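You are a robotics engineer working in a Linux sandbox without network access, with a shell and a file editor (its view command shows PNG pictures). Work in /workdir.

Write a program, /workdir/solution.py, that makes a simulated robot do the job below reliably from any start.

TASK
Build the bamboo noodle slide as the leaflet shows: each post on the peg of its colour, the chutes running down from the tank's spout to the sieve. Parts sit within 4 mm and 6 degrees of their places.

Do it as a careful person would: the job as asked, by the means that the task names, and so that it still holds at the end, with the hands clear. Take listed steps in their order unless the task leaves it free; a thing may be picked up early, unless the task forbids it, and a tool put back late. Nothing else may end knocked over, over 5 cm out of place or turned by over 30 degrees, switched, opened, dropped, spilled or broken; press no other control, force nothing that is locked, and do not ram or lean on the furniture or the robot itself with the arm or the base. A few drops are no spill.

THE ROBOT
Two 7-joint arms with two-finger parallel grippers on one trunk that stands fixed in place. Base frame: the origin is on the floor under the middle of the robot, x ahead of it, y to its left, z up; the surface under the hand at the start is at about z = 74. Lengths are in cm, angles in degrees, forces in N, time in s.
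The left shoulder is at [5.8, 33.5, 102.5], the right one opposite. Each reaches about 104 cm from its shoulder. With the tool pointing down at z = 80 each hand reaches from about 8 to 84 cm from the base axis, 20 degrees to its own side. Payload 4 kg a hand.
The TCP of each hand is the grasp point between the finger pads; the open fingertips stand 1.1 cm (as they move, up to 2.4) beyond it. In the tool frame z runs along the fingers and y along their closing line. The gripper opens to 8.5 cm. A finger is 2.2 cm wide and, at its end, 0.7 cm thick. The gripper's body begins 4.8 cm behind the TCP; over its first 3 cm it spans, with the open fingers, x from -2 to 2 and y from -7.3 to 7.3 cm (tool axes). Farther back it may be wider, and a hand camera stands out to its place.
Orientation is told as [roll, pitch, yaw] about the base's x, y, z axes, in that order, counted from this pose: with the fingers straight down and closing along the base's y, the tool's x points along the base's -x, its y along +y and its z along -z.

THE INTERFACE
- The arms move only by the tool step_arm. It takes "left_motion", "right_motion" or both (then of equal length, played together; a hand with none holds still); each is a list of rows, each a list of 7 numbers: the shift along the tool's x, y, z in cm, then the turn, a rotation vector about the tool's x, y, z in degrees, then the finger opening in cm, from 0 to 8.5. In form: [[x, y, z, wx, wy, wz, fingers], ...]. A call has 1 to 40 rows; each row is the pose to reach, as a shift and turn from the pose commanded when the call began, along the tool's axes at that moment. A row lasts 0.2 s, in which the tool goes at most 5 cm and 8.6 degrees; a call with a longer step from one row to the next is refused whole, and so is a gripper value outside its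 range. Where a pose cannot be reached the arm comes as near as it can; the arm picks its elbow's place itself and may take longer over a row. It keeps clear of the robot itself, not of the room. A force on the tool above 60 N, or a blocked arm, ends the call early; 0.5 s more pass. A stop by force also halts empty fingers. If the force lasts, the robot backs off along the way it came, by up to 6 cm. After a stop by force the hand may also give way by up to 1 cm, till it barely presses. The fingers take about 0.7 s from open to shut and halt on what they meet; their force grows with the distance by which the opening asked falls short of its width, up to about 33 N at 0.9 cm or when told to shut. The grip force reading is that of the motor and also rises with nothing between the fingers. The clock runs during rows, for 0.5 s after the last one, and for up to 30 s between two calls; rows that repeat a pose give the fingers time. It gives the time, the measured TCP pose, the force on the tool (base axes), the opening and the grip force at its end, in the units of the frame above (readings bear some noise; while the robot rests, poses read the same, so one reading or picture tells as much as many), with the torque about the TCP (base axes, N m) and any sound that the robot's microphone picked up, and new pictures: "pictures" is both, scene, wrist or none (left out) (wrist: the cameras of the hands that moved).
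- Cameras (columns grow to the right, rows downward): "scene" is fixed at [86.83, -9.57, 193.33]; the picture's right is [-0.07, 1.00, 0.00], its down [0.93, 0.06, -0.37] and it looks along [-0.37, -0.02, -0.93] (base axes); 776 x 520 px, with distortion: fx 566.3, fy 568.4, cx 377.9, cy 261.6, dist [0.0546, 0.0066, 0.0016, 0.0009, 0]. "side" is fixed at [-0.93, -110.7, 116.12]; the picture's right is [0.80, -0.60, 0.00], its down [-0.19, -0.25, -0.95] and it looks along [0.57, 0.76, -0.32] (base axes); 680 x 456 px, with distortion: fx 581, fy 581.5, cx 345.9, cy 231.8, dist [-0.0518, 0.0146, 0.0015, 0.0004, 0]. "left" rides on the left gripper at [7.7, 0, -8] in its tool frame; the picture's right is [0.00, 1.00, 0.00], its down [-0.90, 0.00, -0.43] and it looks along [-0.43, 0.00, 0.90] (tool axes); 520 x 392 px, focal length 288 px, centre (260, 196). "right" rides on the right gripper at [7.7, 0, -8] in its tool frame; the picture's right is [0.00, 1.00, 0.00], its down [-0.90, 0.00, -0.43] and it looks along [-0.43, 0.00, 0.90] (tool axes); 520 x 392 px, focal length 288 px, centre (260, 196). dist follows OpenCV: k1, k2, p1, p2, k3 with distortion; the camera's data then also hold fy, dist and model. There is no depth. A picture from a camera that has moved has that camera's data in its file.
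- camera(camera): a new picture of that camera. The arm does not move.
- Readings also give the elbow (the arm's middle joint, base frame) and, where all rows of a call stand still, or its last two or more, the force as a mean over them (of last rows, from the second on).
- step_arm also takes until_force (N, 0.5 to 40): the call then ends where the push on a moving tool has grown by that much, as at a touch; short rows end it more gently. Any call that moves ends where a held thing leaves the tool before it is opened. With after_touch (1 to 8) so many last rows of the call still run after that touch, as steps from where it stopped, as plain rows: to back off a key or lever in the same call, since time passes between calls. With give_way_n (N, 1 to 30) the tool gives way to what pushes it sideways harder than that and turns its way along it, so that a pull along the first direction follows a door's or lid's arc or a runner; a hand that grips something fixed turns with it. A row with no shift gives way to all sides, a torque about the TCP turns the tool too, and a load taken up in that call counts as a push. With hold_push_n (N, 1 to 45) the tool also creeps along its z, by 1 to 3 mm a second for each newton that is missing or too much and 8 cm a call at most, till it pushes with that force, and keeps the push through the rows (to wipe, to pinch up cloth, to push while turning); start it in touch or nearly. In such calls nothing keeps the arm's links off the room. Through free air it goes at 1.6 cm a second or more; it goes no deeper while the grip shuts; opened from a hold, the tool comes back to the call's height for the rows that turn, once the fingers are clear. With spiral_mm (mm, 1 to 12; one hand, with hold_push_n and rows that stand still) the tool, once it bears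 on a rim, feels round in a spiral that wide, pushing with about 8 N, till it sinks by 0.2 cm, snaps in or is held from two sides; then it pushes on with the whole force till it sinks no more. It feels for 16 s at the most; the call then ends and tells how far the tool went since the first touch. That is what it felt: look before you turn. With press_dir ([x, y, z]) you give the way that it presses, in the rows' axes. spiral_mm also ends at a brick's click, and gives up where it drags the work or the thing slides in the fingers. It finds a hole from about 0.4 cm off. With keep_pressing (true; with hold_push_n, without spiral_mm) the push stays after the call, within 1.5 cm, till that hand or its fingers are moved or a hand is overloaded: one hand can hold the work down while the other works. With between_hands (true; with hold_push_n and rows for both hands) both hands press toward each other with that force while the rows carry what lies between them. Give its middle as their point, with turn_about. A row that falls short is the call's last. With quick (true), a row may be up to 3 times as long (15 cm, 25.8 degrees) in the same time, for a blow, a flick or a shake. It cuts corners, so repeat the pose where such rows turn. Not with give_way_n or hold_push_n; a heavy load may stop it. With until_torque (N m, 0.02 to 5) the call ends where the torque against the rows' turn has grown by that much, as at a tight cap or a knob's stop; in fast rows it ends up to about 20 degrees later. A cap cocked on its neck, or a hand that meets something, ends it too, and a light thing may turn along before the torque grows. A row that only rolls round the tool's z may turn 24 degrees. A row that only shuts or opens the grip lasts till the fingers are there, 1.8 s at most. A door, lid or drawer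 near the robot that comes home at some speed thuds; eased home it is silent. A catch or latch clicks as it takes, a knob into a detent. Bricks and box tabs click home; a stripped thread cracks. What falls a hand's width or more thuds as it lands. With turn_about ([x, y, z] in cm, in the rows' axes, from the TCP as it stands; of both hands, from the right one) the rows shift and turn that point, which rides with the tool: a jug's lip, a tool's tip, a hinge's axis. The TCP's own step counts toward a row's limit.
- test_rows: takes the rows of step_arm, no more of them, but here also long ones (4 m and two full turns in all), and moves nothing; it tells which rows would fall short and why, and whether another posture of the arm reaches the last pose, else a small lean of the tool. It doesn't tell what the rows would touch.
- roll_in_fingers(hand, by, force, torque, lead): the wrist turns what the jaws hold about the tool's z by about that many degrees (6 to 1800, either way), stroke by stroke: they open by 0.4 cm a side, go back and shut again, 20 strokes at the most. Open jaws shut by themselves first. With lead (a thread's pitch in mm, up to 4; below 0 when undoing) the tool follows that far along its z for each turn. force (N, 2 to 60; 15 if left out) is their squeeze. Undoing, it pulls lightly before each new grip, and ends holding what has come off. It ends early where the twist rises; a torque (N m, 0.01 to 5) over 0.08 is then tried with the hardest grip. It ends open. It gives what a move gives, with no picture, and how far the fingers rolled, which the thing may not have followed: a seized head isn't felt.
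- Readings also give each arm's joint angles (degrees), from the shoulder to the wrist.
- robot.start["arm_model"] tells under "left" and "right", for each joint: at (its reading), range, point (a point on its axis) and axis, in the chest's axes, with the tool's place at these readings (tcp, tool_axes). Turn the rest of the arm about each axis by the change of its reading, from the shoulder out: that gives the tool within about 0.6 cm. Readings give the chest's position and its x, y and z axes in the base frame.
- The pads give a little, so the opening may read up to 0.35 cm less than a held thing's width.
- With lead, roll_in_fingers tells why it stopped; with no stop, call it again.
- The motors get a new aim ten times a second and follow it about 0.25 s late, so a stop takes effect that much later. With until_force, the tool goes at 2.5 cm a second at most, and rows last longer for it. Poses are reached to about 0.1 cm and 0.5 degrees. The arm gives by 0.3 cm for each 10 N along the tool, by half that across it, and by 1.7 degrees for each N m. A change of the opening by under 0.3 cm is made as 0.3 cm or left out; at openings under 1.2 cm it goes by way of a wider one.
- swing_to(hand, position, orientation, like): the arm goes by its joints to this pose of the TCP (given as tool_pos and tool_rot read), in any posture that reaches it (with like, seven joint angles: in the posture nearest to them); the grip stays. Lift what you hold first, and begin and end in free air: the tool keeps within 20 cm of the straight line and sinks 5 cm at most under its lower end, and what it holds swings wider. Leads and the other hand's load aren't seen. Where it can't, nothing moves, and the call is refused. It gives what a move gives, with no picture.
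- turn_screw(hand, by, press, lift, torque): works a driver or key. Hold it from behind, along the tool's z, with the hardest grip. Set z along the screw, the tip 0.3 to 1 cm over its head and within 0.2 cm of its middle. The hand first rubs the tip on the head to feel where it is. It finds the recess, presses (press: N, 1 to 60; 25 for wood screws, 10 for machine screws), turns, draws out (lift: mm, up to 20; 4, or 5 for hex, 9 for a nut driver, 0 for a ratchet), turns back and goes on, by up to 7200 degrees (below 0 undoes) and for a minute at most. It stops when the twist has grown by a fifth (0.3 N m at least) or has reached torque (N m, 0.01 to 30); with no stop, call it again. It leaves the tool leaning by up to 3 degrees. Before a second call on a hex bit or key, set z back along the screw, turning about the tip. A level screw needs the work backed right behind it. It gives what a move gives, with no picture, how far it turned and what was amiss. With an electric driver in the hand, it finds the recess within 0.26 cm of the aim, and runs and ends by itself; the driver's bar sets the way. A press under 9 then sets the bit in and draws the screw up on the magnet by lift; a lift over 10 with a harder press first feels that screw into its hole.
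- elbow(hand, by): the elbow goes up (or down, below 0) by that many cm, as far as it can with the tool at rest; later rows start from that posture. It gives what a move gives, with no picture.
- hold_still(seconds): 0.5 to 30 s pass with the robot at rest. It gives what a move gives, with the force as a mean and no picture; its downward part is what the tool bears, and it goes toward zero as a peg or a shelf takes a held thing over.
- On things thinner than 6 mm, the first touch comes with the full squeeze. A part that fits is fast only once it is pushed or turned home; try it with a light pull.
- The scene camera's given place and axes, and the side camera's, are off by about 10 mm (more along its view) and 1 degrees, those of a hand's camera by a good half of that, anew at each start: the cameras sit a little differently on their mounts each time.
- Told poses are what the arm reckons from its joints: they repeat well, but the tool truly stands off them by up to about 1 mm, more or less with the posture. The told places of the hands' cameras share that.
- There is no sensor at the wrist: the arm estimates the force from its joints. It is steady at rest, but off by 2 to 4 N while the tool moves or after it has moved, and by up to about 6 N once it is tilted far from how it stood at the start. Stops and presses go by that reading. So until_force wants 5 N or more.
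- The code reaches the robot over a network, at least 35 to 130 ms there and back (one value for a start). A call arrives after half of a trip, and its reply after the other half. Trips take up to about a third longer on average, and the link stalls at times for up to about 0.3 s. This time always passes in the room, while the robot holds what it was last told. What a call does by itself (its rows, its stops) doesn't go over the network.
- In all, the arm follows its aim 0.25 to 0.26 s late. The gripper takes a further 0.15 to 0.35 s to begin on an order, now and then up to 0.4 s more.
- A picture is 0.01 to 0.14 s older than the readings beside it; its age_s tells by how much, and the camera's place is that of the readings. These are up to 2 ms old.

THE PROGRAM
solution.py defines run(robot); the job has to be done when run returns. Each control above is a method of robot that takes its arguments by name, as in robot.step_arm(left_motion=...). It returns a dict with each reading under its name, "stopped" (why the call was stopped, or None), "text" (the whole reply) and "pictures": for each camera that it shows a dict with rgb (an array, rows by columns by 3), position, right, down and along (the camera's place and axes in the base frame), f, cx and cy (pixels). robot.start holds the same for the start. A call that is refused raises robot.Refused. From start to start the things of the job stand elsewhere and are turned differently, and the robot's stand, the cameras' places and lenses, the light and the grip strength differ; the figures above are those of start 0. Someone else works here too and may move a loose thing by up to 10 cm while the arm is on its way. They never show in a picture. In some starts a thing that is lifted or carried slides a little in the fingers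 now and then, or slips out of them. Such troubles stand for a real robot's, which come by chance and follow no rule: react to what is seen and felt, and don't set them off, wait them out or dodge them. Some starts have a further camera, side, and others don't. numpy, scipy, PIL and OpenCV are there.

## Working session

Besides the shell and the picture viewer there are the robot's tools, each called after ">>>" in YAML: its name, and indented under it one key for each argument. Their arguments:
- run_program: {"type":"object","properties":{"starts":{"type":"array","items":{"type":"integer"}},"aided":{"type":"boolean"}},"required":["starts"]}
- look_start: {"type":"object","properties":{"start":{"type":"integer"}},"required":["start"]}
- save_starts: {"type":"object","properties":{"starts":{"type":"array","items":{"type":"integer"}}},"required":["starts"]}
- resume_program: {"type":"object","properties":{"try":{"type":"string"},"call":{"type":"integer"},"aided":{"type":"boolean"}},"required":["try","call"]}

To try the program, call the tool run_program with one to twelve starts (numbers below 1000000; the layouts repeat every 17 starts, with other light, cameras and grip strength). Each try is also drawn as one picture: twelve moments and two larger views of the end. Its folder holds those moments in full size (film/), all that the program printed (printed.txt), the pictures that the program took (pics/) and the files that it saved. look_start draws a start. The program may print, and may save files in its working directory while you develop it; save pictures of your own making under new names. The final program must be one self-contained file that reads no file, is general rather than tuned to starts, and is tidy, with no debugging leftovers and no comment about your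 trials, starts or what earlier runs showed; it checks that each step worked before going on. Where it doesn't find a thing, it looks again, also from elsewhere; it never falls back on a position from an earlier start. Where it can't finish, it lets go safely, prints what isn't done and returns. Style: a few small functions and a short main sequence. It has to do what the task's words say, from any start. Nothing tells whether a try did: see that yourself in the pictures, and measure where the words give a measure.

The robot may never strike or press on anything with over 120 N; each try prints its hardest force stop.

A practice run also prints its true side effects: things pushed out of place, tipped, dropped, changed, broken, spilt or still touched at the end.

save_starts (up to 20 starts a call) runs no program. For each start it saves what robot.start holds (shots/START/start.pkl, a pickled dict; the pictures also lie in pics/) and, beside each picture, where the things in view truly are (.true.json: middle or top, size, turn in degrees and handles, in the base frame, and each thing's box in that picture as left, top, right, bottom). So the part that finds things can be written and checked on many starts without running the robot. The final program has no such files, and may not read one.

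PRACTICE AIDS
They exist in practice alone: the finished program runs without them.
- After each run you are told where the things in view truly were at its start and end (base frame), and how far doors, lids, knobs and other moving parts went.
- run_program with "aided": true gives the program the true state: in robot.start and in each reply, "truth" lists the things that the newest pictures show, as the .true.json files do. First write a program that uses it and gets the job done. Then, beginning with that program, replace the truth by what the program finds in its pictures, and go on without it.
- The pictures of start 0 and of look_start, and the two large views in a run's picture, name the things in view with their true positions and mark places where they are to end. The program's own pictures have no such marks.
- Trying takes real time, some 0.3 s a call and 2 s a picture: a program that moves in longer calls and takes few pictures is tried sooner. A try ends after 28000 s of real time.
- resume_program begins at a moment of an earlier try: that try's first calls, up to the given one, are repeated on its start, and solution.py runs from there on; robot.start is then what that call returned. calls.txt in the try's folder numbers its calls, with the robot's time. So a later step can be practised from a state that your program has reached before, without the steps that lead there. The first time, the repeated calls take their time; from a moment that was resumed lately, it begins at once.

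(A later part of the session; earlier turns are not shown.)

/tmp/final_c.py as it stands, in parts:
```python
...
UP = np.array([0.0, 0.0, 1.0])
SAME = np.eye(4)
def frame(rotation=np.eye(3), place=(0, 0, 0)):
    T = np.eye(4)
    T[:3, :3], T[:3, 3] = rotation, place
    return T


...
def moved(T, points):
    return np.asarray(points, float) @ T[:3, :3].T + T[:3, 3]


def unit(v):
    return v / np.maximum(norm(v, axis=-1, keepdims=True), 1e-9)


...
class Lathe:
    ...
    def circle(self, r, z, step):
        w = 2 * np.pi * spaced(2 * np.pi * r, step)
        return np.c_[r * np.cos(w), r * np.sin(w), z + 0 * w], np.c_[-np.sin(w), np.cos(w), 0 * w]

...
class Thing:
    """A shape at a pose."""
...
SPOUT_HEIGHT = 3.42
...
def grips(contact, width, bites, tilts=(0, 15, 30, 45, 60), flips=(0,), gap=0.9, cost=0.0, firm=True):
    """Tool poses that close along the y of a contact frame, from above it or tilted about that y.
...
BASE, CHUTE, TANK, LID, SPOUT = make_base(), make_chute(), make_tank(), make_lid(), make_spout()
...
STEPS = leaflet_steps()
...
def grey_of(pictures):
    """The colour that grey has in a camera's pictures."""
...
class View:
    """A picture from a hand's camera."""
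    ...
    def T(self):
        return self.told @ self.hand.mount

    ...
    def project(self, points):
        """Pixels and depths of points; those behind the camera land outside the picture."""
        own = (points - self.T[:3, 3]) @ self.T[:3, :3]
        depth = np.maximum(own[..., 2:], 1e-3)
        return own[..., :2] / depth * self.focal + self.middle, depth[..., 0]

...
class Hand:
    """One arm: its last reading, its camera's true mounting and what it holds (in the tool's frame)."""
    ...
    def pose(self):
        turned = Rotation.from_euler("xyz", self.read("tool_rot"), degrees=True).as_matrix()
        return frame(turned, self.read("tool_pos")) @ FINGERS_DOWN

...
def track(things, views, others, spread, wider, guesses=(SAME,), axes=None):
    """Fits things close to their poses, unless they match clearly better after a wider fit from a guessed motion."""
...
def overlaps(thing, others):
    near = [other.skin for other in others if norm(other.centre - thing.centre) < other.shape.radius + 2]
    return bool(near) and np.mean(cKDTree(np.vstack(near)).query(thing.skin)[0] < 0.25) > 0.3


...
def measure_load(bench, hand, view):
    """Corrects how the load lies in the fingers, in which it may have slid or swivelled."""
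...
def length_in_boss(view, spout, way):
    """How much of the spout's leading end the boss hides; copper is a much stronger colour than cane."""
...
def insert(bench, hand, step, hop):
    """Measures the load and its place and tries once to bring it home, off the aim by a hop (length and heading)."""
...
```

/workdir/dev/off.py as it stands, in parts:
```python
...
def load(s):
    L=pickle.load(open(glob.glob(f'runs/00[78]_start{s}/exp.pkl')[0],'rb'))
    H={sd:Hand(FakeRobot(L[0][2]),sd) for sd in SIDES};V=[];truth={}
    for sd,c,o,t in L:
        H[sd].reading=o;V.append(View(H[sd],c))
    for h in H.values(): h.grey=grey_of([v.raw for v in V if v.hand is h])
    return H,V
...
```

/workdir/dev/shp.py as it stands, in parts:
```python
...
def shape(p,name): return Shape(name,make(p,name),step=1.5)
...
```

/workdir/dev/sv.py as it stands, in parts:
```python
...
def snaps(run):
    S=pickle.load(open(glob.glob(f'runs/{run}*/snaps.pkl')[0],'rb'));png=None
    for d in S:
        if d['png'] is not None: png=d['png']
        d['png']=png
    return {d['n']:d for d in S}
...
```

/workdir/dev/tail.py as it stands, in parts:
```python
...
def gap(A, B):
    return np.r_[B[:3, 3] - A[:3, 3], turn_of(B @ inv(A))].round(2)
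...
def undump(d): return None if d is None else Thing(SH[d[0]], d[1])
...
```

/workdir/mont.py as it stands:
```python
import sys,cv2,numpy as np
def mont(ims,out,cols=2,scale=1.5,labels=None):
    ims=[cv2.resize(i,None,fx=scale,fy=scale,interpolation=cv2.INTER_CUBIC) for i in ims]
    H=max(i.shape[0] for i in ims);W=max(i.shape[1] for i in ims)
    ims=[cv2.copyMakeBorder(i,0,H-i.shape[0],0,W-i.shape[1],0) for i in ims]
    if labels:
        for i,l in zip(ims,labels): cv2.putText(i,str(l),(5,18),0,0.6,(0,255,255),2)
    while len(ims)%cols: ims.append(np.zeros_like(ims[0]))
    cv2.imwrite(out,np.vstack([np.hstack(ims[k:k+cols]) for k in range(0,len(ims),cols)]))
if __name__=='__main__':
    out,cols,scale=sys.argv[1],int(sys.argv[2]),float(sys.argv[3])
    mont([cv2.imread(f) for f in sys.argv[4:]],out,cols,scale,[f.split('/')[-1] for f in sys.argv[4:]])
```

```bash
cd /workdir; cat dev/t63.py dev/t62.py dev/tail.py; sed -n '/^class View/,/^def /p' src/c_sight.py; grep -n -A22 "^def track" src/*.py; sed -n 75,138p src/d_arm.py; sed -n '/^def make_spout/,/^$/p' src/b_parts.py
```

```text
import sys,glob,re,numpy as np
np.set_printoptions(precision=1,suppress=True,linewidth=200)
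def arrs(l): return [np.array(x.split(),float) for x in re.findall(r'\[([-0-9. e+]+)\]',l[l.index(']')+1:])]
n=0
for pre in sys.argv[1:]:
  for d in sorted(glob.glob(f'runs/{pre}_start*')):
    L=open(d+'/log.txt').read().split('\n'); cur=[]
    for l in L:
        w=l.split()
        if len(w)<4: continue
        if w[2]=='plan':
            cur.append(dict(hand=w[4][0],cost=w[5],pick=arrs(l)[1],place=arrs(l)[2],miss=0,aside=w[-1],ok=w[3]=='17' and 'spout' in l,sl=[]))
        elif w[2]=='MISS': cur[-1]['miss']+=1
        elif w[2]=='slide': cur[-1]['sl'].append(w[5])
    for c in cur:
        if c['ok']:
            n+=1
            if np.linalg.norm(c['place'][3:5])>5 or c['miss'] or c['aside']=='True' or len(c['sl'])>2: print(d[5:],c['hand'],c['cost'],c['pick'],c['place'],c['miss'],c['aside'],c['sl'])
print(n)
import sys,glob,re,numpy as np
np.set_printoptions(precision=2,suppress=True,linewidth=200)
def arrs(l): return [np.array(x.split(),float) for x in re.findall(r'\[([-0-9. e+]+)\]',l[l.index(']')+1:])]
for pre in sys.argv[1:]:
  for d in sorted(glob.glob(f'runs/{pre}_start*')):
    L=open(d+'/log.txt').read().split('\n'); cur=None
    for l in L:
        w=l.split()
        if len(w)<4: continue
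        if w[2]=='plan': 
            cur=dict(hand=w[4],pick=arrs(l)[1],place=arrs(l)[2]) if w[3]=='0' else None
        elif cur is not None:
            if w[2]=='grasp': cur['w']=(w[4],w[6])
            if w[2]=='load': cur['load']=arrs(l)[0]
            if w[2]=='touch': cur['touch']=(w[4],arrs(l)[0])
            if w[2]=='placed':
                o=arrs(l)[0][:3]; a=np.radians(cur['place'][5]); R=np.array([[np.cos(a),np.sin(a)],[-np.sin(a),np.cos(a)]])
                print(d[5:],cur['hand'][0],cur.get('w'),'load',cur['load'],'touch',*cur['touch'],'off',R@o[:2],o[2], cur['place'][3:]); cur=None


import pickle, time, traceback, os
np.set_printoptions(precision=2, suppress=True, linewidth=250)
LOG = dict(f=None, n=0, t=0, calls=0, truth=None, snaps=[])
SH = {x.name: x for x in [BASE, LEAFLET, *KIT, *TRAYS]}
def note(*a):
    if LOG['f'] is None: LOG['f'] = open('log.txt', 'w')
    a = [np.round(np.array(x, float), 2) if isinstance(x, (list, np.ndarray)) else x for x in a]
    print(f"[{LOG['calls']} {LOG['t']:.0f}s]", *[str(x).replace('\n', ' ') for x in a], file=LOG['f'], flush=True)
def desc(t):
    return f'{t.shape.name} {t.centre.round(2)} yaw {heading(t.T[:3,0]):.1f} tilt {angle(t.T[:3,2],UP):.1f}'
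def gap(A, B):
    return np.r_[B[:3, 3] - A[:3, 3], turn_of(B @ inv(A))].round(2)
def truth_near(t):
    tr = LOG['truth']; tr = tr['things'] if isinstance(tr, dict) else tr
    if not tr: return ''
    b = min(tr, key=lambda x: norm(np.array(x['centre']) - t.centre))
    return f"true {b['centre']} {b['yaw']} {b['tilt']}" if norm(np.array(b['centre']) - t.centre) < 3 else ''
def snap(name, v, things, others, *a):
    LOG['n'] += 1
    note(name, f"#{LOG['n']}", *a, desc(things[0]), truth_near(things[0]))
    LOG['snaps'].append(dict(n=LOG['n'], name=name, png=cv2.imencode('.png', v.raw)[1] if not LOG['snaps'] or LOG.get('v') is not v else None, told=v.told, mount=v.hand.mount, grey=v.hand.grey,
        side=v.hand.side, pose=v.gripper.T, width=v.hand.read('gripper_width'), things=[(t.shape.name, t.T) for t in things], others=[(t.shape.name, t.T) for t in others], truth=LOG['truth']))
    LOG['v'] = v
class Proxy:
    def __init__(s, r): s.r = r; s.start = r.start; s.Refused = r.Refused; s.f = open('replies.txt', 'w')
    def __getattr__(s, name):
        def call(**k):
            LOG['calls'] += 1
            o = getattr(s.r, name)(**k)
            LOG['t'] = o.get('time_s', LOG['t'])
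            if name == 'camera': LOG['truth'] = o.get('truth')
            print(LOG['calls'], name, {a: (len(b), np.round(b[-1], 2).tolist()) if a.endswith('motion') else b for a, b in k.items()}, o['text'].replace('\n', ' | ')[:1500] if name != 'camera' else '', file=s.f, flush=True)
            if LOG['calls'] > MAXCALLS: raise SystemExit
            return o
        return call
MAXCALLS = 900
RESUME = None
def dump(t): return None if t is None else (t.shape.name, t.T)
def undump(d): return None if d is None else Thing(SH[d[0]], d[1])
real_survey = survey
STATES = {}
def checkpoint(bench, index):
    if RESUME and len(RESUME) > 2 and index > RESUME[2]: raise SystemExit
    if index in STATES: return
    STATES[index] = dict(call=LOG['calls'], base=dump(bench.base), area=bench.area, fixtures=list(map(dump, bench.fixtures)), loose=list(map(dump, bench.loose)),
        built={k: dump(t) for k, t in bench.built.items()}, hands=[(h.mount, h.grey, h.opening) for h in bench.hands])
    pickle.dump(STATES, open('states.pkl', 'wb'))
    note('STEP', index)
def survey(bench, scatter):
    if not RESUME: return real_survey(bench, scatter)
    d = RESUME[0]; LOG['calls'] = d['call']
    bench.base, bench.area, bench.fixtures, bench.loose = undump(d['base']), d['area'], list(map(undump, d['fixtures'])), list(map(undump, d['loose']))
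    bench.built = {k: undump(t) for k, t in d['built'].items()}; bench.surveyed = True
    for h, (h.mount, h.grey, h.opening) in ((h, x) for h, x in zip(bench.hands, d['hands'])): pass
real_run = run
def run(robot):
    t = time.process_time()
    try: real_run(Proxy(robot))
    except BaseException: note('CRASH', traceback.format_exc()); print(traceback.format_exc()[-600:])
    note('cpu', time.process_time() - t)
    pickle.dump(LOG['snaps'], open('snaps.pkl', 'wb'))
class View:
    """A picture from a hand's camera."""

    def __init__(self, hand, picture):
        axes = Rotation.from_matrix(np.c_[picture["right"], picture["down"], picture["along"]])
        self.hand, self.told, self.raw = hand, frame(axes.as_matrix(), picture["position"]), picture["rgb"]
        self.focal, self.middle = picture["f"], np.array([picture["cx"], picture["cy"]]) - 0.5
        self.size = np.array(self.raw.shape[1::-1])
        self.gripper = Thing(gripper_of(round(min(hand.read("gripper_width"), 8.5), 1)), hand.pose)

    @property
    def T(self):
        return self.told @ self.hand.mount

    @cached_property
    def rgb(self):
        return cv2.GaussianBlur((self.raw / self.hand.grey).astype("f4"), (0, 0), 0.7)

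    @cached_property
    def odds(self):
        return paint_odds(self.rgb)

    def project(self, points):
        """Pixels and depths of points; those behind the camera land outside the picture."""
        own = (points - self.T[:3, 3]) @ self.T[:3, :3]
        depth = np.maximum(own[..., 2:], 1e-3)
        return own[..., :2] / depth * self.focal + self.middle, depth[..., 0]

    def inside(self, spots, margin=2):
        return ((spots > margin) & (spots < self.size - 1 - margin)).all(-1)

    def rays(self, spots):
        return unit(np.c_[(spots - self.middle) / self.focal, np.ones(len(spots))]) @ self.T[:3, :3].T

    def cast(self, things, spots):
        """What the pixels should show; the camera's own gripper is the last owner."""
        return cast([*things, self.gripper], self.T[:3, 3], self.rays(spots))

    def chance(self, paints, spots):
        column, row = np.moveaxis(np.clip(np.rint(spots), 0, self.size - 1).astype(int), -1, 0)
        return self.odds[paints % FACE, row, column] / 255

    def flattened(self, image, plane, cells, beyond=0):
        """An image of this view laid on a grid of cells along a frame's x (rows) and y (columns)."""
        lens = np.array([[self.focal, 0, self.middle[0]], [0, self.focal, self.middle[1]], [0, 0, 1]])
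        warp = lens @ (inv(self.T) @ plane)[:3, [1, 0, 3]] * (CELL, CELL, 1)
        return cv2.warpPerspective(image, warp, cells[::-1], borderValue=beyond,
                                   flags=cv2.WARP_INVERSE_MAP | cv2.INTER_NEAREST)

    def faces(self, thing):
        spot, depth = self.project(thing.centre)
        return depth > 2 and self.inside(spot, -0.7 * self.focal * thing.shape.radius / depth)


# ---------------------------------------------------------------- fitting a model to pictures

Outline = namedtuple("Outline", "view points along paints worth")
TRIALS = np.random.default_rng(0).normal(size=(400, 6)) * np.linspace(0, 1, 400)[:, None] ** 0.3


def across(view, points, along):
src/e_bench.py:25:def track(things, views, others, spread, wider, guesses=(SAME,), axes=None):
src/e_bench.py-26-    """Fits things close to their poses, unless they match clearly better after a wider fit from a guessed motion."""
src/e_bench.py-27-    def tried(guess, reach):
src/e_bench.py-28-        change, match = fit([thing.after(guess) for thing in things], views, others, reach, axes)
src/e_bench.py-29-        return change @ guess, match
src/e_bench.py-30-
src/e_bench.py-31-    def support(pair):
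src/e_bench.py-32-        return pair[1] * edge_count([thing.after(pair[0]) for thing in things], views, others) ** 0.25
src/e_bench.py-33-
src/e_bench.py-34-    near = tried(SAME, spread)
src/e_bench.py-35-    far = tried(max((tried(guess, wider) for guess in guesses), key=support)[0], spread)
src/e_bench.py-36-    return far if support(far) > 1.12 * support(near) + 0.06 else near
src/e_bench.py-37-
src/e_bench.py-38-
src/e_bench.py-39-def sightings(T, views):
src/e_bench.py-40-    """The base as each view that covers it would place it, starting from a pose, and how well it matches."""
src/e_bench.py-41-    fits = [(view, refit(Thing(BASE, T), [view], [], FLAT * (1.3, 1.3, 1, 1, 1, 2))[0]) for view in views
src/e_bench.py-42-            if view.inside(view.project(moved(T, LANDMARKS))[0]).sum() >= 7]
src/e_bench.py-43-    return [(view, *refit(base, [view], [], (0.2, 0.2, 0.5, 1, 1, 0.5))) for view, base in fits]
src/e_bench.py-44-
src/e_bench.py-45-
src/e_bench.py-46-def find_base(views):
src/e_bench.py-47-    guesses = [T @ end for T in Evidence(views, [], *WORK_AREA).candidates(BASE, 0, TABLE_TOP, 2)
    def __init__(self, robot, side):
        self.robot, self.side, self.reading, self.opening = robot, side, robot.start, WIDE_OPEN
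        self.mount, self.grey, self.load, self.grip = SAME, np.ones(3), None, None

    def read(self, name):
        return self.reading[f"{self.side}_{name}"]

    @property
    def pose(self):
        turned = Rotation.from_euler("xyz", self.read("tool_rot"), degrees=True).as_matrix()
        return frame(turned, self.read("tool_pos")) @ FINGERS_DOWN

    @property
    def course(self):
        return course_of(self.side, self.pose, self.read("joint angles")[6])

    @property
    def carried(self):
        return Thing(self.load.shape, self.pose @ self.load.T)

    @property
    def holds(self):
        return max(self.grip.width - 0.6, 0.1) < self.read("gripper_width") < self.grip.width + 0.45

    @property
    def twisted(self):
        """Whether the shoulder has rolled over into a posture that leaves little room to move."""
        return abs(self.read("joint angles")[2]) > 80

    def play(self, poses, openings=None, **options):
        """Runs through the poses; tells why the arm stopped early, if it did."""
        openings = np.full(len(poses), self.opening) if openings is None else openings
        for first in range(0, len(poses), 40):
            steps = inv(self.pose) @ poses[first:first + 40]
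            rows = [[*step[:3, 3].tolist(), *turn_of(step).tolist(), float(opening)]
                    for step, opening in zip(steps, openings[first:])]
            self.reading = self.robot.step_arm(**{f"{self.side}_motion": rows}, **options)
            self.opening = rows[-1][-1]
            if self.reading["stopped"]:
                return self.reading["stopped"]
        return None

    def go(self, T, pace=2.0, **options):
        """Goes straight to a pose nearby."""
        start, end = self.course, course_of(self.side, T)
        end[5] += 360 * np.round((start[5] - end[5]) / 360)
        return self.play(paced([start, end], pace), **options)

    def set_fingers(self, opening):
        self.play([self.pose], [opening])

    def raise_elbow(self):
        """Brings the elbow back up if it has swung aside."""
        if norm(posture(self.side, self.pose[None])[2][0] - self.read("elbow")) > 11:
            self.reading = self.robot.elbow(hand=self.side, by=30)

    def untwist(self):
        """Swings the arm into its usual posture; the tool needs free air around it."""
        usual = posture(self.side, self.pose[None])[0][0]
        self.reading = self.robot.swing_to(hand=self.side, position=list(self.read("tool_pos")),
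                                           orientation=list(self.read("tool_rot")), like=usual.tolist())

    def look(self):
        return View(self, self.robot.camera(camera=self.side)["pictures"][self.side])
def make_spout():
    profile = [(0, -1, BLACK), (0.38, -1, BLACK), (0.38, -2.6, PALE), (0.48, -2.6, PALE), (0.6, -2.42, PALE),
               (0.6, 2.42, PALE), (0.48, 2.6, PALE), (0.38, 2.6, BLACK), (0.38, 1, BLACK), (0, 1)]
    spins = [spin @ end for spin in SPINS[::2] for end in (SAME, turn(y=180))]
    near_end = [grip for tilt, bites, cost in ((0, (0.85, 0.38, 0.25), -1), (15, (0.12,), 0))
                for grip in grips(shift(z=1.2) @ turn(y=90), 1.2, bites, (tilt,), cost=cost)]
    lengthwise = [grip for aside, cost in ((0, 3), (-0.85, 6), (0.85, 6)) for grip in
                  grips(shift(y=aside) @ turn(y=90) @ turn(z=90), 5.2, (0.25, -0.1), (0, 15), cost=cost, firm=False)]
    return Shape("spout", [Lathe(SAME, profile)], [(0, 90)], spins, near_end + lengthwise,
                 lookalikes=[shift(z=z) for z in (-2, 2)])
```

```bash
cd /workdir; cat src/*.py dev/tail.py > /tmp/soldev.py; cat > dev/t70.py <<'E'
import sys,glob,json,pickle,re,cv2,numpy as np
sys.path.insert(0,'/tmp')
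import soldev as S
from soldev import *
S.snap=lambda *a:None
class FH:
    def __init__(s,mount,grey,width): s.mount,s.grey,s.width=mount,grey,width; s.holds=True
    def read(s,n): return s.width
    carried=Hand.carried
class FB:
    def __init__(s,t): s.t=t
    def things(s): return list(s.t)
def pic(f):
    j=json.load(open(f[:-4]+'.json')); j['rgb']=cv2.imread(f)[...,::-1].copy(); return j
def told(j): return frame(Rotation.from_matrix(np.c_[j['right'],j['down'],j['along']]).as_matrix(),j['position'])
def episodes(d):
    L=open(d+'/log.txt').read().split('\n'); sn={s['n']:s for s in pickle.load(open(d+'/snaps.pkl','rb'))}
    files=sorted(glob.glob(d+'/pics/*_right.png')+glob.glob(d+'/pics/*_left.png'))
    Ts=[told(json.load(open(f[:-4]+'.json'))) for f in files]
    cur=None
    for l in L:
        w=l.split()
        if len(w)<4: continue
        if w[2]=='load' and 'spout' in l: cur=dict(load=sn[int(w[3][1:])],n=0)
        elif w[2]=='support' and cur: cur['sup']=sn[int(w[3][1:])]
        elif w[2]=='slide' and cur:
            cur['n']+=1
            k=int(np.argmin([np.abs(T-cur['load']['told']).max() for T in Ts]))
            yield cur,files[k+cur['n']],l
def one(d):
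    out=[]
    for cur,f,l in episodes(d):
        s=cur['load']; j=pic(f); h=FH(s['mount'],s['grey'],s['width'])
        h.pose=told(j)@inv(s['told'])@s['pose']; h.load=Thing(SPOUT,inv(s['pose'])@s['things'][0][1])
        sup=cur['sup']; things=[undump(t) for t in sup['things']+sup['others'][:-1]]
        way=-things[0].T[:3,0]; v=View(h,j); a=length_in_boss(v,h.carried,way); old=h.load.T.copy()
        try: measure_load(FB(things),h,v); b=length_in_boss(v,h.carried,way)
        except Trouble: b=-1
        ax=old[:3,2]*np.sign((h.pose@old)[:3,2]@way)
        out.append(f"{d[5:]} {f[-13:]} stale {a:.2f} fresh {b:.2f} along {(h.load.T[:3,3]-old[:3,3])@ax:.2f} {gap(old,h.load.T)} | {' '.join(l.split()[3:6])}")
    return out
if __name__=='__main__':
    from multiprocessing import Pool
    ds=[d for p in sys.argv[1:] for d in sorted(glob.glob(f'runs/{p}_start*')) if glob.glob(d+'/snaps.pkl')]
    for o in Pool(8).map(one,ds): print('\n'.join(o))
E
nproc; time timeout 200 python dev/t70.py 054 056 057 058 059 060 2>&1 | cut -c1-170
```

```text
2
054_start105 318_right.png stale 0.20 fresh 0.20 along 0.00 [-0.    0.01  0.03 -0.   -0.88 -0.14] | #89 0 0.2
054_start105 325_right.png stale 0.20 fresh 0.20 along 0.11 [ -0.12   0.01   0.1   -0.11 -12.1    0.2 ] | #93 0 0.2
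054_start105 331_right.png stale 1.05 fresh 0.80 along 0.25 [ -0.48   0.05   0.84  -0.62 -19.17   0.12] | #97 0 1.05
054_start105 333_right.png stale 1.55 fresh 1.25 along 0.23 [ -0.46   0.04   0.87  -0.13 -15.21  -0.06] | #98 0.1 1.6
054_start106 /330_left.png stale 1.10 fresh 1.10 along 0.02 [-0.02 -0.01  0.    0.   -0.18 -0.02] | #88 0 1.1
054_start106 /333_left.png stale 1.50 fresh 1.55 along 0.02 [-0.02 -0.01 -0.    0.   -0.25 -0.04] | #89 0.1 1.45
054_start107 /305_left.png stale 1.55 fresh 1.55 along 0.02 [-0.02 -0.    0.01  0.   -0.39 -0.04] | #86 0 1.5
054_start107 /307_left.png stale 1.50 fresh 1.50 along 0.02 [-0.02 -0.01  0.01  0.   -0.33  0.06] | #87 0.1 1.55
054_start108 /337_left.png stale 1.10 fresh 1.15 along 0.01 [-0.01 -0.    0.    0.   -0.12 -0.01] | #91 0 1.1
054_start108 /339_left.png stale 1.55 fresh 1.55 along 0.02 [-0.02 -0.   -0.    0.   -0.12 -0.01] | #92 0.1 1.5
054_start109 /339_left.png stale 1.50 fresh 1.50 along -0.00 [ 0.   -0.02 -0.    0.04  0.24  0.25] | #96 0 1.45
054_start109 /341_left.png stale 1.40 fresh 1.40 along 0.00 [-0.01 -0.01 -0.01  0.02  0.17  0.11] | #97 0.1 1.3
054_start109 /343_left.png stale 1.40 fresh 1.45 along 0.01 [-0.01 -0.02 -0.01  0.02  0.19  0.14] | #98 0 1.35
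054_start110 377_right.png stale 1.40 fresh 1.40 along 0.00 [-0.   -0.    0.    0.   -0.01 -0.03] | #99 0 1.4
054_start110 380_right.png stale 1.45 fresh 1.45 along -0.00 [ 0.   -0.    0.    0.   -0.06 -0.03] | #100 0.1 1.5
054_start111 350_right.png stale 1.15 fresh 1.15 along 0.00 [-0.    0.01  0.01  0.    0.05 -0.42] | #89 0 1.2
054_start111 352_right.png stale 1.50 fresh 1.50 along -0.00 [ 0.    0.01  0.01  0.    0.08 -0.44] | #90 0.1 1.5
054_start112 321_right.png stale 1.30 fresh 1.30 along -0.01 [ 0.01  0.   -0.   -0.    0.2  -0.01] | #87 0 1.25
054_start112 324_right.png stale 1.45 fresh 1.45 along -0.01 [ 0.01  0.   -0.01 -0.    0.19 -0.01] | #88 0.1 1.4
054_start113 /344_left.png stale 1.00 fresh 1.00 along -0.01 [ 0.01 -0.01 -0.01  0.    0.09  0.1 ] | #90 0 1.0
054_start113 /347_left.png stale 1.45 fresh 1.50 along 0.00 [-0.    0.   -0.02 -0.   -0.16 -0.09] | #91 0.1 1.5
054_start114 385_right.png stale 1.35 fresh 1.30 along -0.01 [ 0.01  0.   -0.    0.    0.2  -0.03] | #93 0 1.35
054_start114 388_right.png stale 1.45 fresh 1.45 along -0.01 [ 0.01  0.   -0.    0.    0.14 -0.08] | #94 0.1 1.45
054_start115 333_right.png stale 1.20 fresh 1.20 along -0.00 [ 0.   -0.    0.    0.    0.03 -0.01] | #92 0 1.15
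054_start115 335_right.png stale 1.35 fresh 1.35 along 0.01 [-0.01  0.    0.   -0.   -0.1  -0.03] | #93 0.1 1.3
054_start115 337_right.png stale 1.40 fresh 1.40 along 0.01 [-0.01 -0.    0.   -0.   -0.05 -0.02] | #94 0 1.3
054_start115 339_right.png stale 1.40 fresh 1.40 along 0.00 [-0.   -0.    0.   -0.   -0.03 -0.01] | #95 -0.1 1.35
054_start116 305_right.png stale 1.50 fresh 1.50 along -0.01 [ 0.01 -0.   -0.    0.    0.29 -0.06] | #86 0 1.5
054_start116 307_right.png stale 1.45 fresh 1.45 along -0.01 [ 0.01 -0.   -0.    0.    0.26 -0.03] | #87 0.1 1.45
060_start111 351_right.png stale 1.20 fresh 1.15 along -0.01 [ 0.01  0.02  0.01 -0.    0.1  -0.18] | # 1.2 [-0.4
060_start111 353_right.png stale 1.50 fresh 1.45 along -0.01 [ 0.01  0.02  0.01 -0.    0.09 -0.23] | # twist 1.6
060_start111 375_right.png stale 0.20 fresh 0.20 along -0.00 [ 0.   -0.01  0.02 -0.   -0.27  0.3 ] | # 0.2 [-0.9
060_start111 381_right.png stale 1.45 fresh 1.45 along 0.01 [-0.01 -0.    0.01  0.   -0.35 -0.02] | # 1.45 [
060_start111 383_right.png stale 1.50 fresh 1.50 along 0.01 [-0.01  0.    0.01  0.   -0.38 -0.02] | # twist 1.55
060_start111 405_right.png stale 0.20 fresh 0.20 along 0.01 [-0.01  0.01  0.01 -0.   -0.4  -0.  ] | # 0.2 [-1.
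060_start111 412_right.png stale 0.85 fresh 0.85 along 0.01 [-0.01  0.    0.01  0.   -0.42 -0.01] | # 0.8 [
060_start111 414_right.png stale 1.45 fresh 1.45 along 0.01 [-0.01  0.    0.02  0.   -0.32  0.02] | # twist 1.45
real	0m5.706s
user	0m8.858s
sys	0m0.551s
```

```bash
cd /workdir; cat > dev/t71.py <<'E'
import sys; sys.path.insert(0,'dev')
from t70 import *
s=[x for x in pickle.load(open('runs/054_start105/snaps.pkl','rb')) if x['name']=='load'][-1]
camtool=inv(s['told'])@s['pose']
P='runs/061_start135/pics/'
grey=grey_of([cv2.imread(P+n+'_right.png')[...,::-1] for n in ('004','007','009','012','015','017','020')])
ims=[]
def show(v,T):
    im=np.ascontiguousarray(v.raw[200:392,190:340,::-1]); im=cv2.resize(im,None,fx=3,fy=3,interpolation=cv2.INTER_CUBIC)
    a=np.radians(np.arange(0,360,10))
    for z,r in ((2.6,0.48),(-2.6,0.48),(1.1,0.6),(-1.1,0.6)):
        p=v.project(moved(T,np.c_[r*np.cos(a),r*np.sin(a),z+0*a]))[0]
        for q in p: cv2.circle(im,(int((q[0]-190+.5)*3),int((q[1]-200+.5)*3)),1,(0,0,255) if abs(z)>2 else (255,255,0),-1)
    ims.append(im)
j=pic(P+'389_right.png'); h=FH(SAME,grey,1.15); h.pose=told(j)@camtool; v=View(h,j)
way=np.array([-0.04,1,0.]); way=unit(way)
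best=None
for g in SPOUT.grips[:]:
    if not g.firm: continue
    T=h.pose@inv(g.T)
    if abs(T[:3,2]@way)<0.95: continue
    h.load=Thing(SPOUT,inv(g.T))
    ch,m=track([h.carried],[v],[],(0.1,0.15,0.08,0.4,1.2,0.6),(0.6,0.15,0.6,2.5,8,2),[SAME],h.pose)
    if best is None or m>best[0]: best=(m,inv(h.pose)@ch@h.carried.T)
print(best[0],best[1].round(2), (h.pose@best[1])[:3,2])
L0=best[1]; show(v,h.pose@L0)
j=pic(P+'392_right.png'); pose=told(j)@camtool
sp=pose@L0; ax=sp[:3,2]*np.sign(sp[:3,2]@way); w=unit(ax*(1,1,0))
c=sp[:3,3]-0.1*w; c[2]-=0.1
tank=Thing(TANK,frame(np.c_[-w,np.cross(UP,-w),UP],c+5.6*w-SPOUT_HEIGHT*UP)); print(tank.centre)
for n in ('392','394','396'):
    j=pic(P+n+'_right.png'); h.pose=told(j)@camtool; v=View(h,j); h.load=Thing(SPOUT,L0.copy())
    a=length_in_boss(v,h.carried,w); measure_load(FB([tank]),h,v); b=length_in_boss(v,h.carried,w)
    A=L0[:3,2]*np.sign((h.pose@L0)[:3,2]@way)
    print(n,'stale',a,'fresh',b,gap(L0,h.load.T),'along',(h.load.T[:3,3]-L0[:3,3])@A); show(v,h.carried.T)
cv2.imwrite('v/a.png',np.hstack(ims))
E
timeout 100 python dev/t71.py
```

```text
0.7112406111867908 [[-0.29 -0.01  0.96 -1.1 ]
 [-0.    1.    0.01  0.02]
 [-0.96 -0.   -0.29  2.13]
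 [ 0.    0.    0.    1.  ]] [ 0.02 -1.    0.04]
[ 55.66 -13.63  95.08]
392 stale 0.8500000000000001 fresh 1.95 [-0.04  0.01 -0.72 -0.08 -0.77 -0.58] along -0.17613467200826183
394 stale 0.95 fresh 1.5 [-0.08 -0.01 -0.34 -0.02  4.73 -0.26] along -0.02610203226573737
396 stale 1.05 fresh 0.2 [-0.04  0.01 -0.66  0.07  0.15 -0.59] along -0.1504908360024077
```

View /workdir/v/a.png

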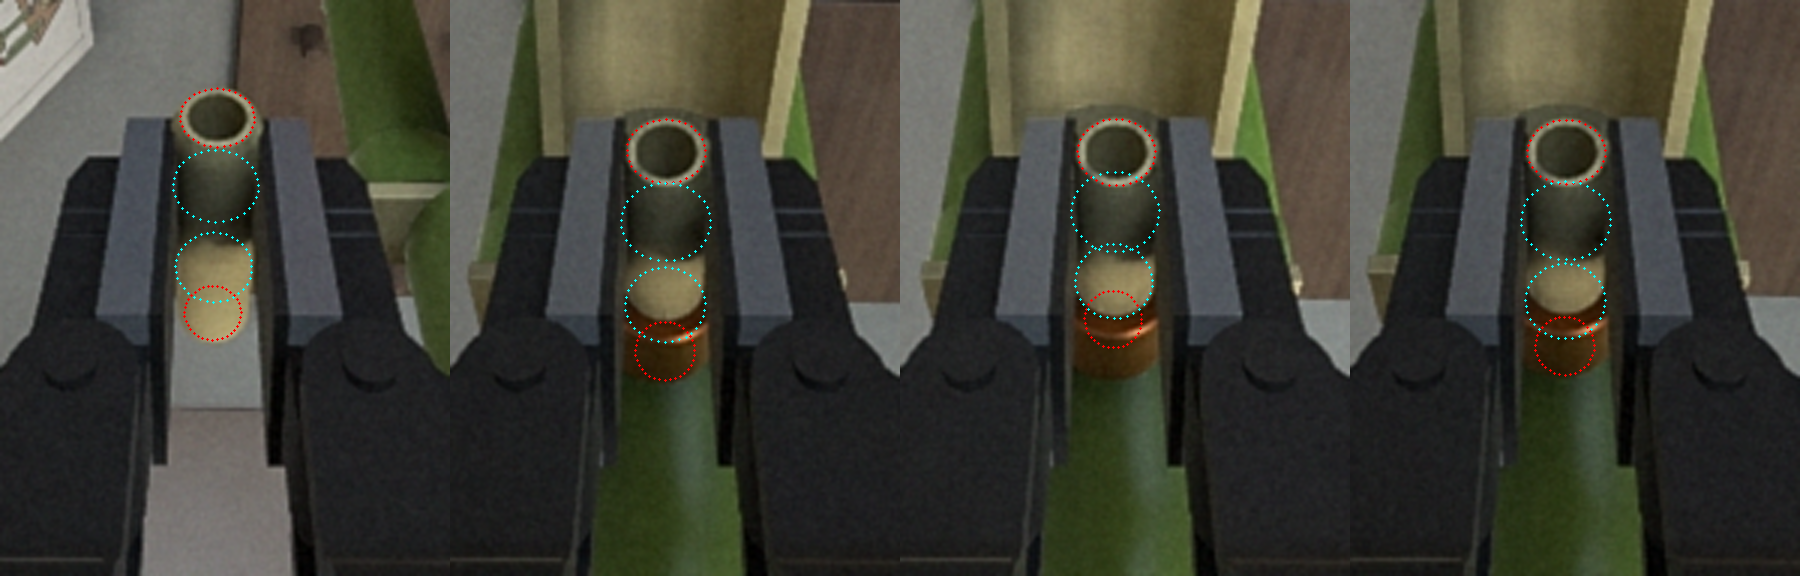

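```bash
cd /workdir; sed -n 1,24p src/e_bench.py; sed -n 75,168p src/e_bench.py; sed -n '/^def judged/,/^def search/p' src/g_look.py; grep -n "^def " src/g_look.py; sed -n 195,211p src/b_parts.py
```

```text
# ---------------------------------------------------------------- what stands where

WORK_AREA = np.array([(17, -94), (92, 58)])
LEAST, SURE = 0.17, 0.3  # scores of a search
GONE, THERE = 0.14, 0.25  # shares of matching edges
FLAT = np.array([1, 1, 1e-4, 1e-4, 1e-4, 1])
LANDMARKS = np.array([(*place, BASE_TOP) for place in [*sum(PEGS.values(), []), *CUP_RINGS, TUB_RING]])
KIT = {CHUTE: 3, TUB: 1, SIEVE: 1, TANK: 1, CUP: 2, **{post: 2 for post in POSTS.values()}, LID: 1, SPOUT: 1}
Guess = namedtuple("Guess", "score thing")


def refit(thing, views, others, spread, axes=None):
    """A thing where the views show it, and how well its edges match there."""
    change, match = fit([thing], views, others, spread, axes)
    return thing.after(change), match


def edge_count(things, views, others):
    """How many of the things' edge points the views should show."""
    return sum(len(outline(view, things, others).points) for view in views)


        shown = np.array([view.flattened(detail, plane, (40, 160)) for view, detail in zip(views, details)])
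        return np.convolve(np.cbrt(shown.sum(0) ** 2 - (shown ** 2).sum(0)).sum(0), np.ones(84), "valid")

    greys = [np.log(view.rgb.mean(2) + 8) for view in views]
    details = [np.clip(cv2.GaussianBlur(g, (0, 0), 2) - cv2.GaussianBlur(g, (0, 0), 7), -0.1, 0.1) for g in greys]
    x, yaw = base.centre[0] + 24, 0
    for xs, yaws in ((np.arange(-12, 13), np.arange(-15, 16, 3)), (np.arange(-3, 4) / 4, np.arange(-2, 3))):
        x, yaw = max(itertools.product(x + xs, yaw + yaws), key=lambda guess: agreed(*guess).max())
    aside = CELL * agreed(x, yaw).argmax() - 19
    rough = Thing(LEAFLET, shift(x, base.centre[1], TABLE_TOP) @ turn(z=yaw) @ shift(y=aside))
    return refit(rough, views, [base], FLAT * (0.3, 1.5, 1, 1, 1, 0.5))[0]


def ground(points, things, margin):
    """The height of the table, tray or base under each point, with these grown by a margin."""
    heights = np.full(len(points), TABLE_TOP)
    for thing in things:
        if thing.shape in (BASE, *TRAYS):
            half = thing.shape.solids[0].half
            on = (np.abs(moved(inv(thing.T), points)[:, :2]) < half[:2] + margin).all(1)
            heights[on] = TABLE_TOP + 2 * half[2]
    return heights


def judged(thing, views, others, spread=(0.7, 0.7, 0.5, 8, 8, 6)):
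    """A guess fitted to the views and scored by its edges, its colours and how it rests on the ground."""
    thing, _ = refit(thing, views, others, spread)
    thing, match = refit(thing, views, others, (0.3, 0.3, 0.3, 5, 5, 3))
    sunk = np.max(ground(thing.skin, others, -0.3) - thing.skin[:, 2])
    score = match * colour_match(thing, views, others) * np.interp(sunk, (0.2, 1.5), (1, 0.5))
    return Guess(0 if overlaps(thing, others) else score, thing)


def settled(thing, others):
    """A thing put exactly on the ground, and exactly level, where it nearly is so."""
    T = thing.T
    for rest in thing.shape.rests:
        up = T[:3, :3] @ rest[2, :3] if thing.shape is not SPOUT else unit(UP - T[:3, 2] * T[2, 2])
        if angle(up, UP) < 2.5:
            T = nudged(T, np.r_[0, 0, 0, unit(np.cross(up, UP)) * angle(up, UP)], thing.shape.centre)
    skin = moved(T, thing.shape.skin)
    sunk = np.max(ground(skin, others, -0.3) - skin[:, 2])
    return Thing(thing.shape, shift(z=sunk) @ T if abs(sunk) < 0.45 else T)


def overlaps(thing, others):
    near = [other.skin for other in others if norm(other.centre - thing.centre) < other.shape.radius + 2]
    return bool(near) and np.mean(cKDTree(np.vstack(near)).query(thing.skin)[0] < 0.25) > 0.3


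def best_of(guesses):
    return max(guesses, key=lambda guess: guess.score)


def right_way_round(guess, views, others):
    """The guess or, if its score and colours are better, a lookalike of it."""
    for other in guess.thing.shape.lookalikes if guess.score > LEAST else ():
        rival = judged(Thing(guess.thing.shape, guess.thing.T @ other), views, others)
        if rival.score + colour_lead(rival.thing, guess.thing, views, others) / 2 > guess.score and rival.score > LEAST:
            guess = rival
    return guess


def as_coloured(thing, views, others):
    """A thing, or a lookalike of it if the colours clearly speak for that."""
    rivals = [Thing(thing.shape, thing.T @ other) for other in thing.shape.lookalikes]
    leads = [colour_lead(rival, thing, views, others) for rival in rivals]
    return [thing, *rivals][np.argmax([0.3, *leads])]


def search(shape, views, known, area, hints=()):
    """The likeliest place of a shape besides the known things; odd rests are tried if the usual one fails."""
    evidence = Evidence(views, known, *area)
    best = best_of([Guess(-1, None), *(judged(hint, views, known) for hint in hints)])
    heights = (TRAY_TOP / 2, BASE_TOP) if hints else (TRAY_TOP / 2,)
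    for rest in range(len(shape.rests)):
        for height in heights:
            guesses = evidence.candidates(shape, rest, TABLE_TOP + height, 4)
            best = best_of([best, *(judged(Thing(shape, T), views, known) for T in guesses)])
        if best.score > SURE:
            break
    return right_way_round(best, views, known)


def find_trays(views, known, area):
    """The trays on the two sides of the base, each turned so that its x points away from the robot."""
    middle, trays = known[0].centre[1], []
    for shape, half in zip(TRAYS, ([(area[0, 0], middle), area[1]], [area[0], (area[1, 0], middle)])):
        guesses = [T @ turn(z=90 * round(-heading(T[:3, 0]) / 90))
                   for T in Evidence(views, known, *np.array(half)).candidates(shape, 0, TABLE_TOP, 5)]
        tray, match = max((refit(Thing(shape, T), views, known, FLAT * (1.5, 1.5, 1, 1, 1, 4)) for T in guesses),
                          key=lambda pair: pair[1])
        trays += [tray] if match > 0.25 else []
    return trays
12:def sits_at(thing, goal, aside=0.4):
106:def viewpoint(place, yaw, off):
111:def travel(bench, hand, goal, opening=WIDE_OPEN):
123:def park(bench, hand):
133:def make_way(bench, hand):
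140:def sweep(bench, scatter=0):
152:def vantage_points(hand, target, room, height):
160:def look_around(bench, target, count, hands, height=29):
176:def shows(views, thing, others):
181:def recheck(bench, views, things):
193:def confirm(bench, index, views, aside=0.4):
209:def spouts_in_chutes(bench, views):
217:def find_missing(bench, views, area, least):
227:def survey(bench, scatter):
246:def follow_base(bench):
259:def overview(bench):
263:def find_on_slide(bench, views):
274:def look_for_missing(bench):
    tub = add(TUB, shift(*TUB_RING, BASE_TOP), 0.3)
    for ring in CUP_RINGS:
        add(CUP, shift(*ring, BASE_TOP), 0.3)
    add(SIEVE, steps[tub].T @ shift(z=1.78), 2.4, [(tub, (0, 0, 4.1))], -UP, 0.5)
    red, yellow = stand(RED), stand(YELLOW)
    bridge(CHUTE, RED, red, 180)
    bridge(CHUTE, YELLOW, yellow, -90)
    blue, white = stand(BLUE), stand(WHITE)
    bridge(CHUTE, BLUE, blue, 0)
    tank = bridge(TANK, WHITE, white, 0)
    add(LID, steps[tank].T @ shift(z=7.4), 0.6, [(tank, (0, 0, 8))])
    add(SPOUT, steps[tank].T @ shift(5.6, 0, SPOUT_HEIGHT) @ turn(y=90), 1.5,
        [(tank, (x, 0, SPOUT_HEIGHT)) for x in (3, 4.5)], (-1, 0, 0))
    return steps


STEPS = leaflet_steps()
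```

```bash
cd /workdir; P=runs/061_start135/pics; python mont.py v/a.png 5 0.6 $P/{549_right,551_right,553_right,555_right,586_right,588_right,591_right,593_right,842_left,844_left,846_left,849_right,857_left,860_left,863_left,866_right,894_right,896_right,898_right,901_right}.png
```

```text
(no output)
```

View /workdir/v/a.png

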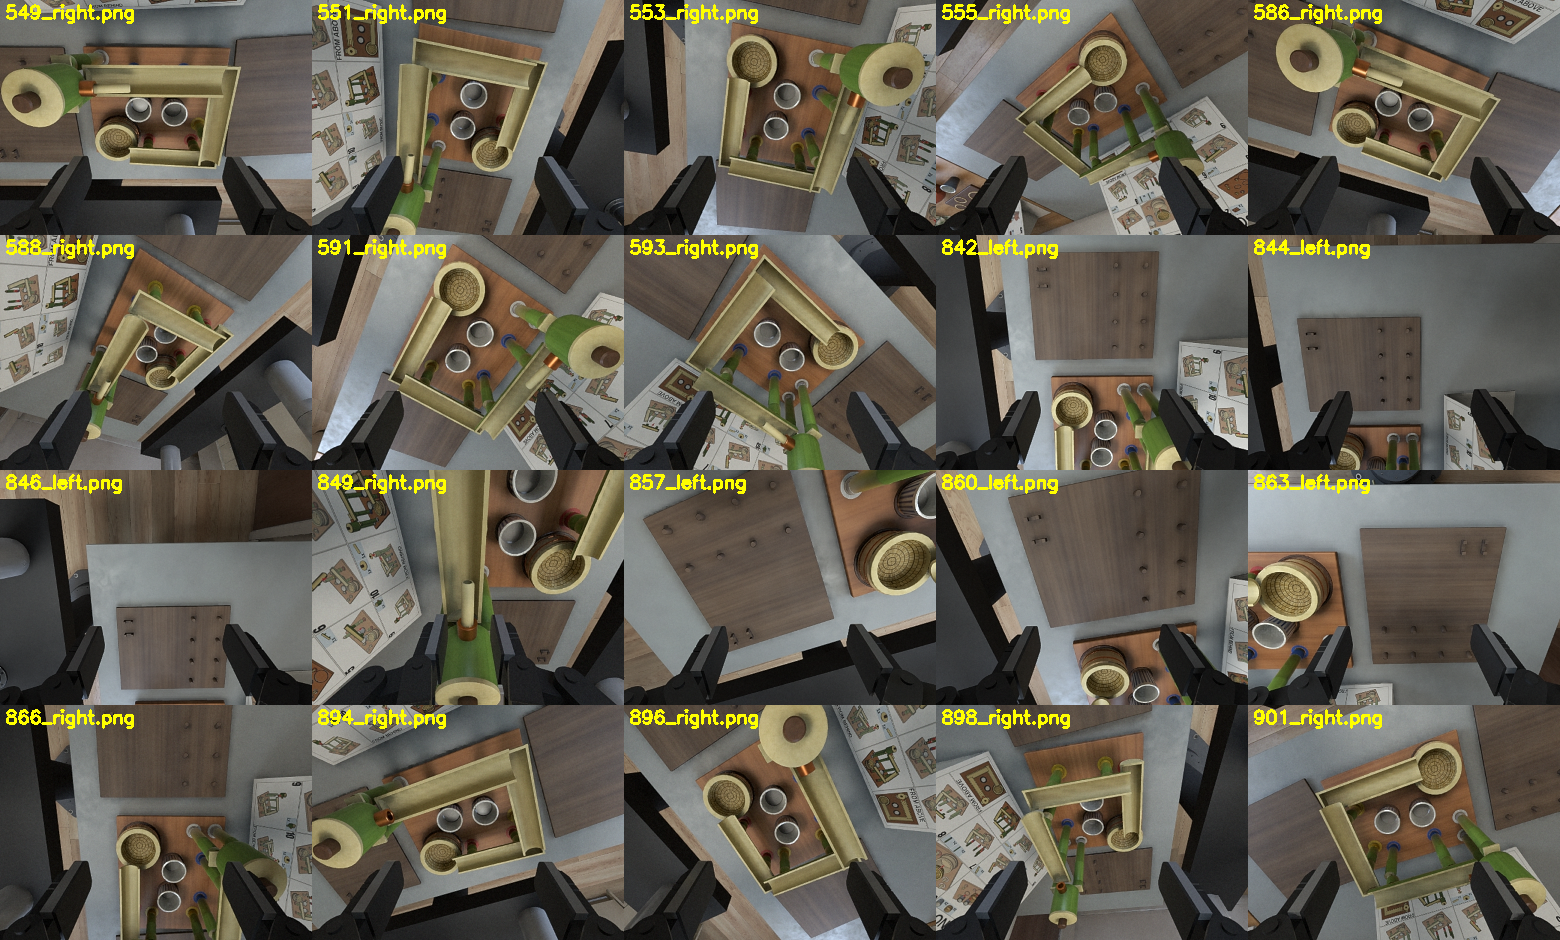

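```bash
cd /workdir; sed -n 1,66p src/g_look.py | head -20; sed -n 20,104p src/g_look.py; cat > dev/t72.py <<'E'
import sys; sys.path.insert(0,'dev')
from t70 import *
for i,st in enumerate(STEPS):
    others=[Thing(BASE,SAME)]+[Thing(s.shape,s.T) for k,s in enumerate(STEPS) if k!=i]
    t=Thing(st.shape,st.T)
    near=[o.skin for o in others if norm(o.centre-t.centre)<o.shape.radius+2]
    print(i,st.shape.name,overlaps(t,others),round(np.mean(cKDTree(np.vstack(near)).query(t.skin)[0]<0.25),2) if near else None)
E
python dev/t72.py; grep -n "overlaps(" src/*.py
```

```text
# ---------------------------------------------------------------- moving about and looking

SURVEY = {"right": [(48, -5, -90), (62, -25, -90), (40, -42, -90), (55, -54, -90), (42, -74, 90), (62, -52, 90),
                    (44, -34, 90)],
          "left": [(62, 24, 90), (42, 12, 90), (55, -5, 90), (44, 4, -90), (60, 20, -90), (42, 36, -90)]}
CAMERA = np.array([7.7, 0, -8])
CAMERA_SLANT = 25.6


def sits_at(thing, goal, aside=0.4):
    """Whether a thing is within the task's tolerance of a pose, and no farther aside of it than so much."""
    off, shape, away = inv(goal) @ thing.T, thing.shape, thing.centre - moved(goal, thing.shape.centre)
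    turned = min(angle((off @ spin)[:3, 2], UP) for spin in shape.spins) if shape.is_round else norm(turn_of(off))
    return norm(away) < 0.4 and norm(away[:2]) < aside and turned < 6


class Bench:
    """The hands, and what is known to stand where; lost things keep the pose in which they were last seen."""
    """The hands, and what is known to stand where; lost things keep the pose in which they were last seen."""

    def __init__(self, robot):
        self.hands = [Hand(robot, side) for side in SURVEY]
        self.base, self.area, self.surveyed = None, WORK_AREA, False
        self.setbacks, self.random = 0, np.random.default_rng(0)
        self.fixtures, self.loose, self.lost, self.built = [], [], [], {}

    def things(self, *without):
        everything = (self.base, *self.fixtures, *self.built.values(), *self.loose)
        return [thing for thing in everything if thing not in without]

    def room(self, *without):
        """What to keep clear of; after setbacks a gripper may come closer."""
        return Room(self.things(*without) + self.lost, margin=0.2 if self.setbacks < 2 else 0.08)

    def missing(self):
        held = [hand.load for hand in self.hands if hand.load]
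        return list((Counter(KIT) - Counter(thing.shape for thing in self.things() + held)).elements())

    def whims(self, size):
        """Random costs that vary the choice of grip after setbacks."""
        return self.random.uniform(0, 1.5 * self.setbacks, size)

    def to_do(self):
        return [index for index in range(len(STEPS)) if index not in self.built]

    def on_base(self, thing):
        return ground(thing.centre[None], [self.base], 0)[0] > TABLE_TOP

    def carries(self, thing):
        return any(self.built.get(k) is thing for index in self.built for k, _ in STEPS[index].anchors)

    def vacancies(self, shape):
        """The places, by their steps, that are ready to take a shape."""
        return {index: self.goal(STEPS[index]) for index in self.to_do()
                if STEPS[index].shape is shape and all(k in self.built for k, _ in STEPS[index].anchors)}

    def placed(self, shape):
        return [thing for thing in self.built.values() if thing.shape is shape]

    def seat(self, index, thing):
        """Notes a thing as built, level and at the height of its place."""
        goal = self.goal(STEPS[index])
        self.built[index] = Thing(thing.shape, shift(*(thing.centre - moved(goal, thing.shape.centre))[:2]) @ goal)

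    def add(self, thing):
        """Notes a thing as built if it sits in a vacant place of its kind, and else as loose."""
        for index, goal in self.vacancies(thing.shape).items():
            if sits_at(thing, goal):
                return self.seat(index, thing)
        self.loose.append(settled(thing, self.things()))

    def remove(self, thing):
        self.loose = [other for other in self.loose if other is not thing]
        self.built = {index: other for index, other in self.built.items() if other is not thing}

    def lose(self, thing):
        self.remove(thing)
        self.lost.append(thing)

    def move_base(self, change):
        for thing in (self.base, *self.built.values()):
            thing.T = change @ thing.T

    def way(self, step):
        return self.base.T[:3, :3] @ step.way

    def exit_of(self, thing):
        """The direction in which a thing leaves where it is: up, unless it sticks in a place entered otherwise."""
        ways = [self.way(step) for step in STEPS if step.shape is thing.shape
                and norm(thing.centre - moved(self.base.T @ step.T, step.shape.centre)) < 2]
        return -ways[0] if ways else UP

    def goal(self, step):
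        """Where a step's part belongs, given where the parts that carry it really stand."""
        goal = self.base.T @ step.T
        if not step.anchors:
            return goal
        meant = np.array([moved(self.base.T @ STEPS[k].T, point) for k, point in step.anchors])
        found = np.array([moved(self.built[k].T, point) for k, point in step.anchors])
        yaw = heading(found[-1] - found[0]) - heading(meant[-1] - meant[0])
        offset = step.share * (found - meant).mean(0)[:2]
        return nudged(goal, np.r_[offset, 0, 0, 0, yaw], moved(inv(goal), meant.mean(0)))

0 tub False 0.23
1 cup False 0.11
2 cup False 0.11
3 sieve False 0.09
4 red post True 0.38
5 red post True 0.38
6 yellow post False 0.26
7 yellow post False 0.26
8 chute False 0.0
9 chute False 0.0
10 blue post False 0.21
11 blue post False 0.2
12 white post False 0.09
13 white post False 0.09
14 chute False 0.0
15 tank False 0.08
16 lid False 0.29
17 spout False 0.28
src/e_bench.py:105:    return Guess(0 if overlaps(thing, others) else score, thing)
src/e_bench.py:120:def overlaps(thing, others):
```

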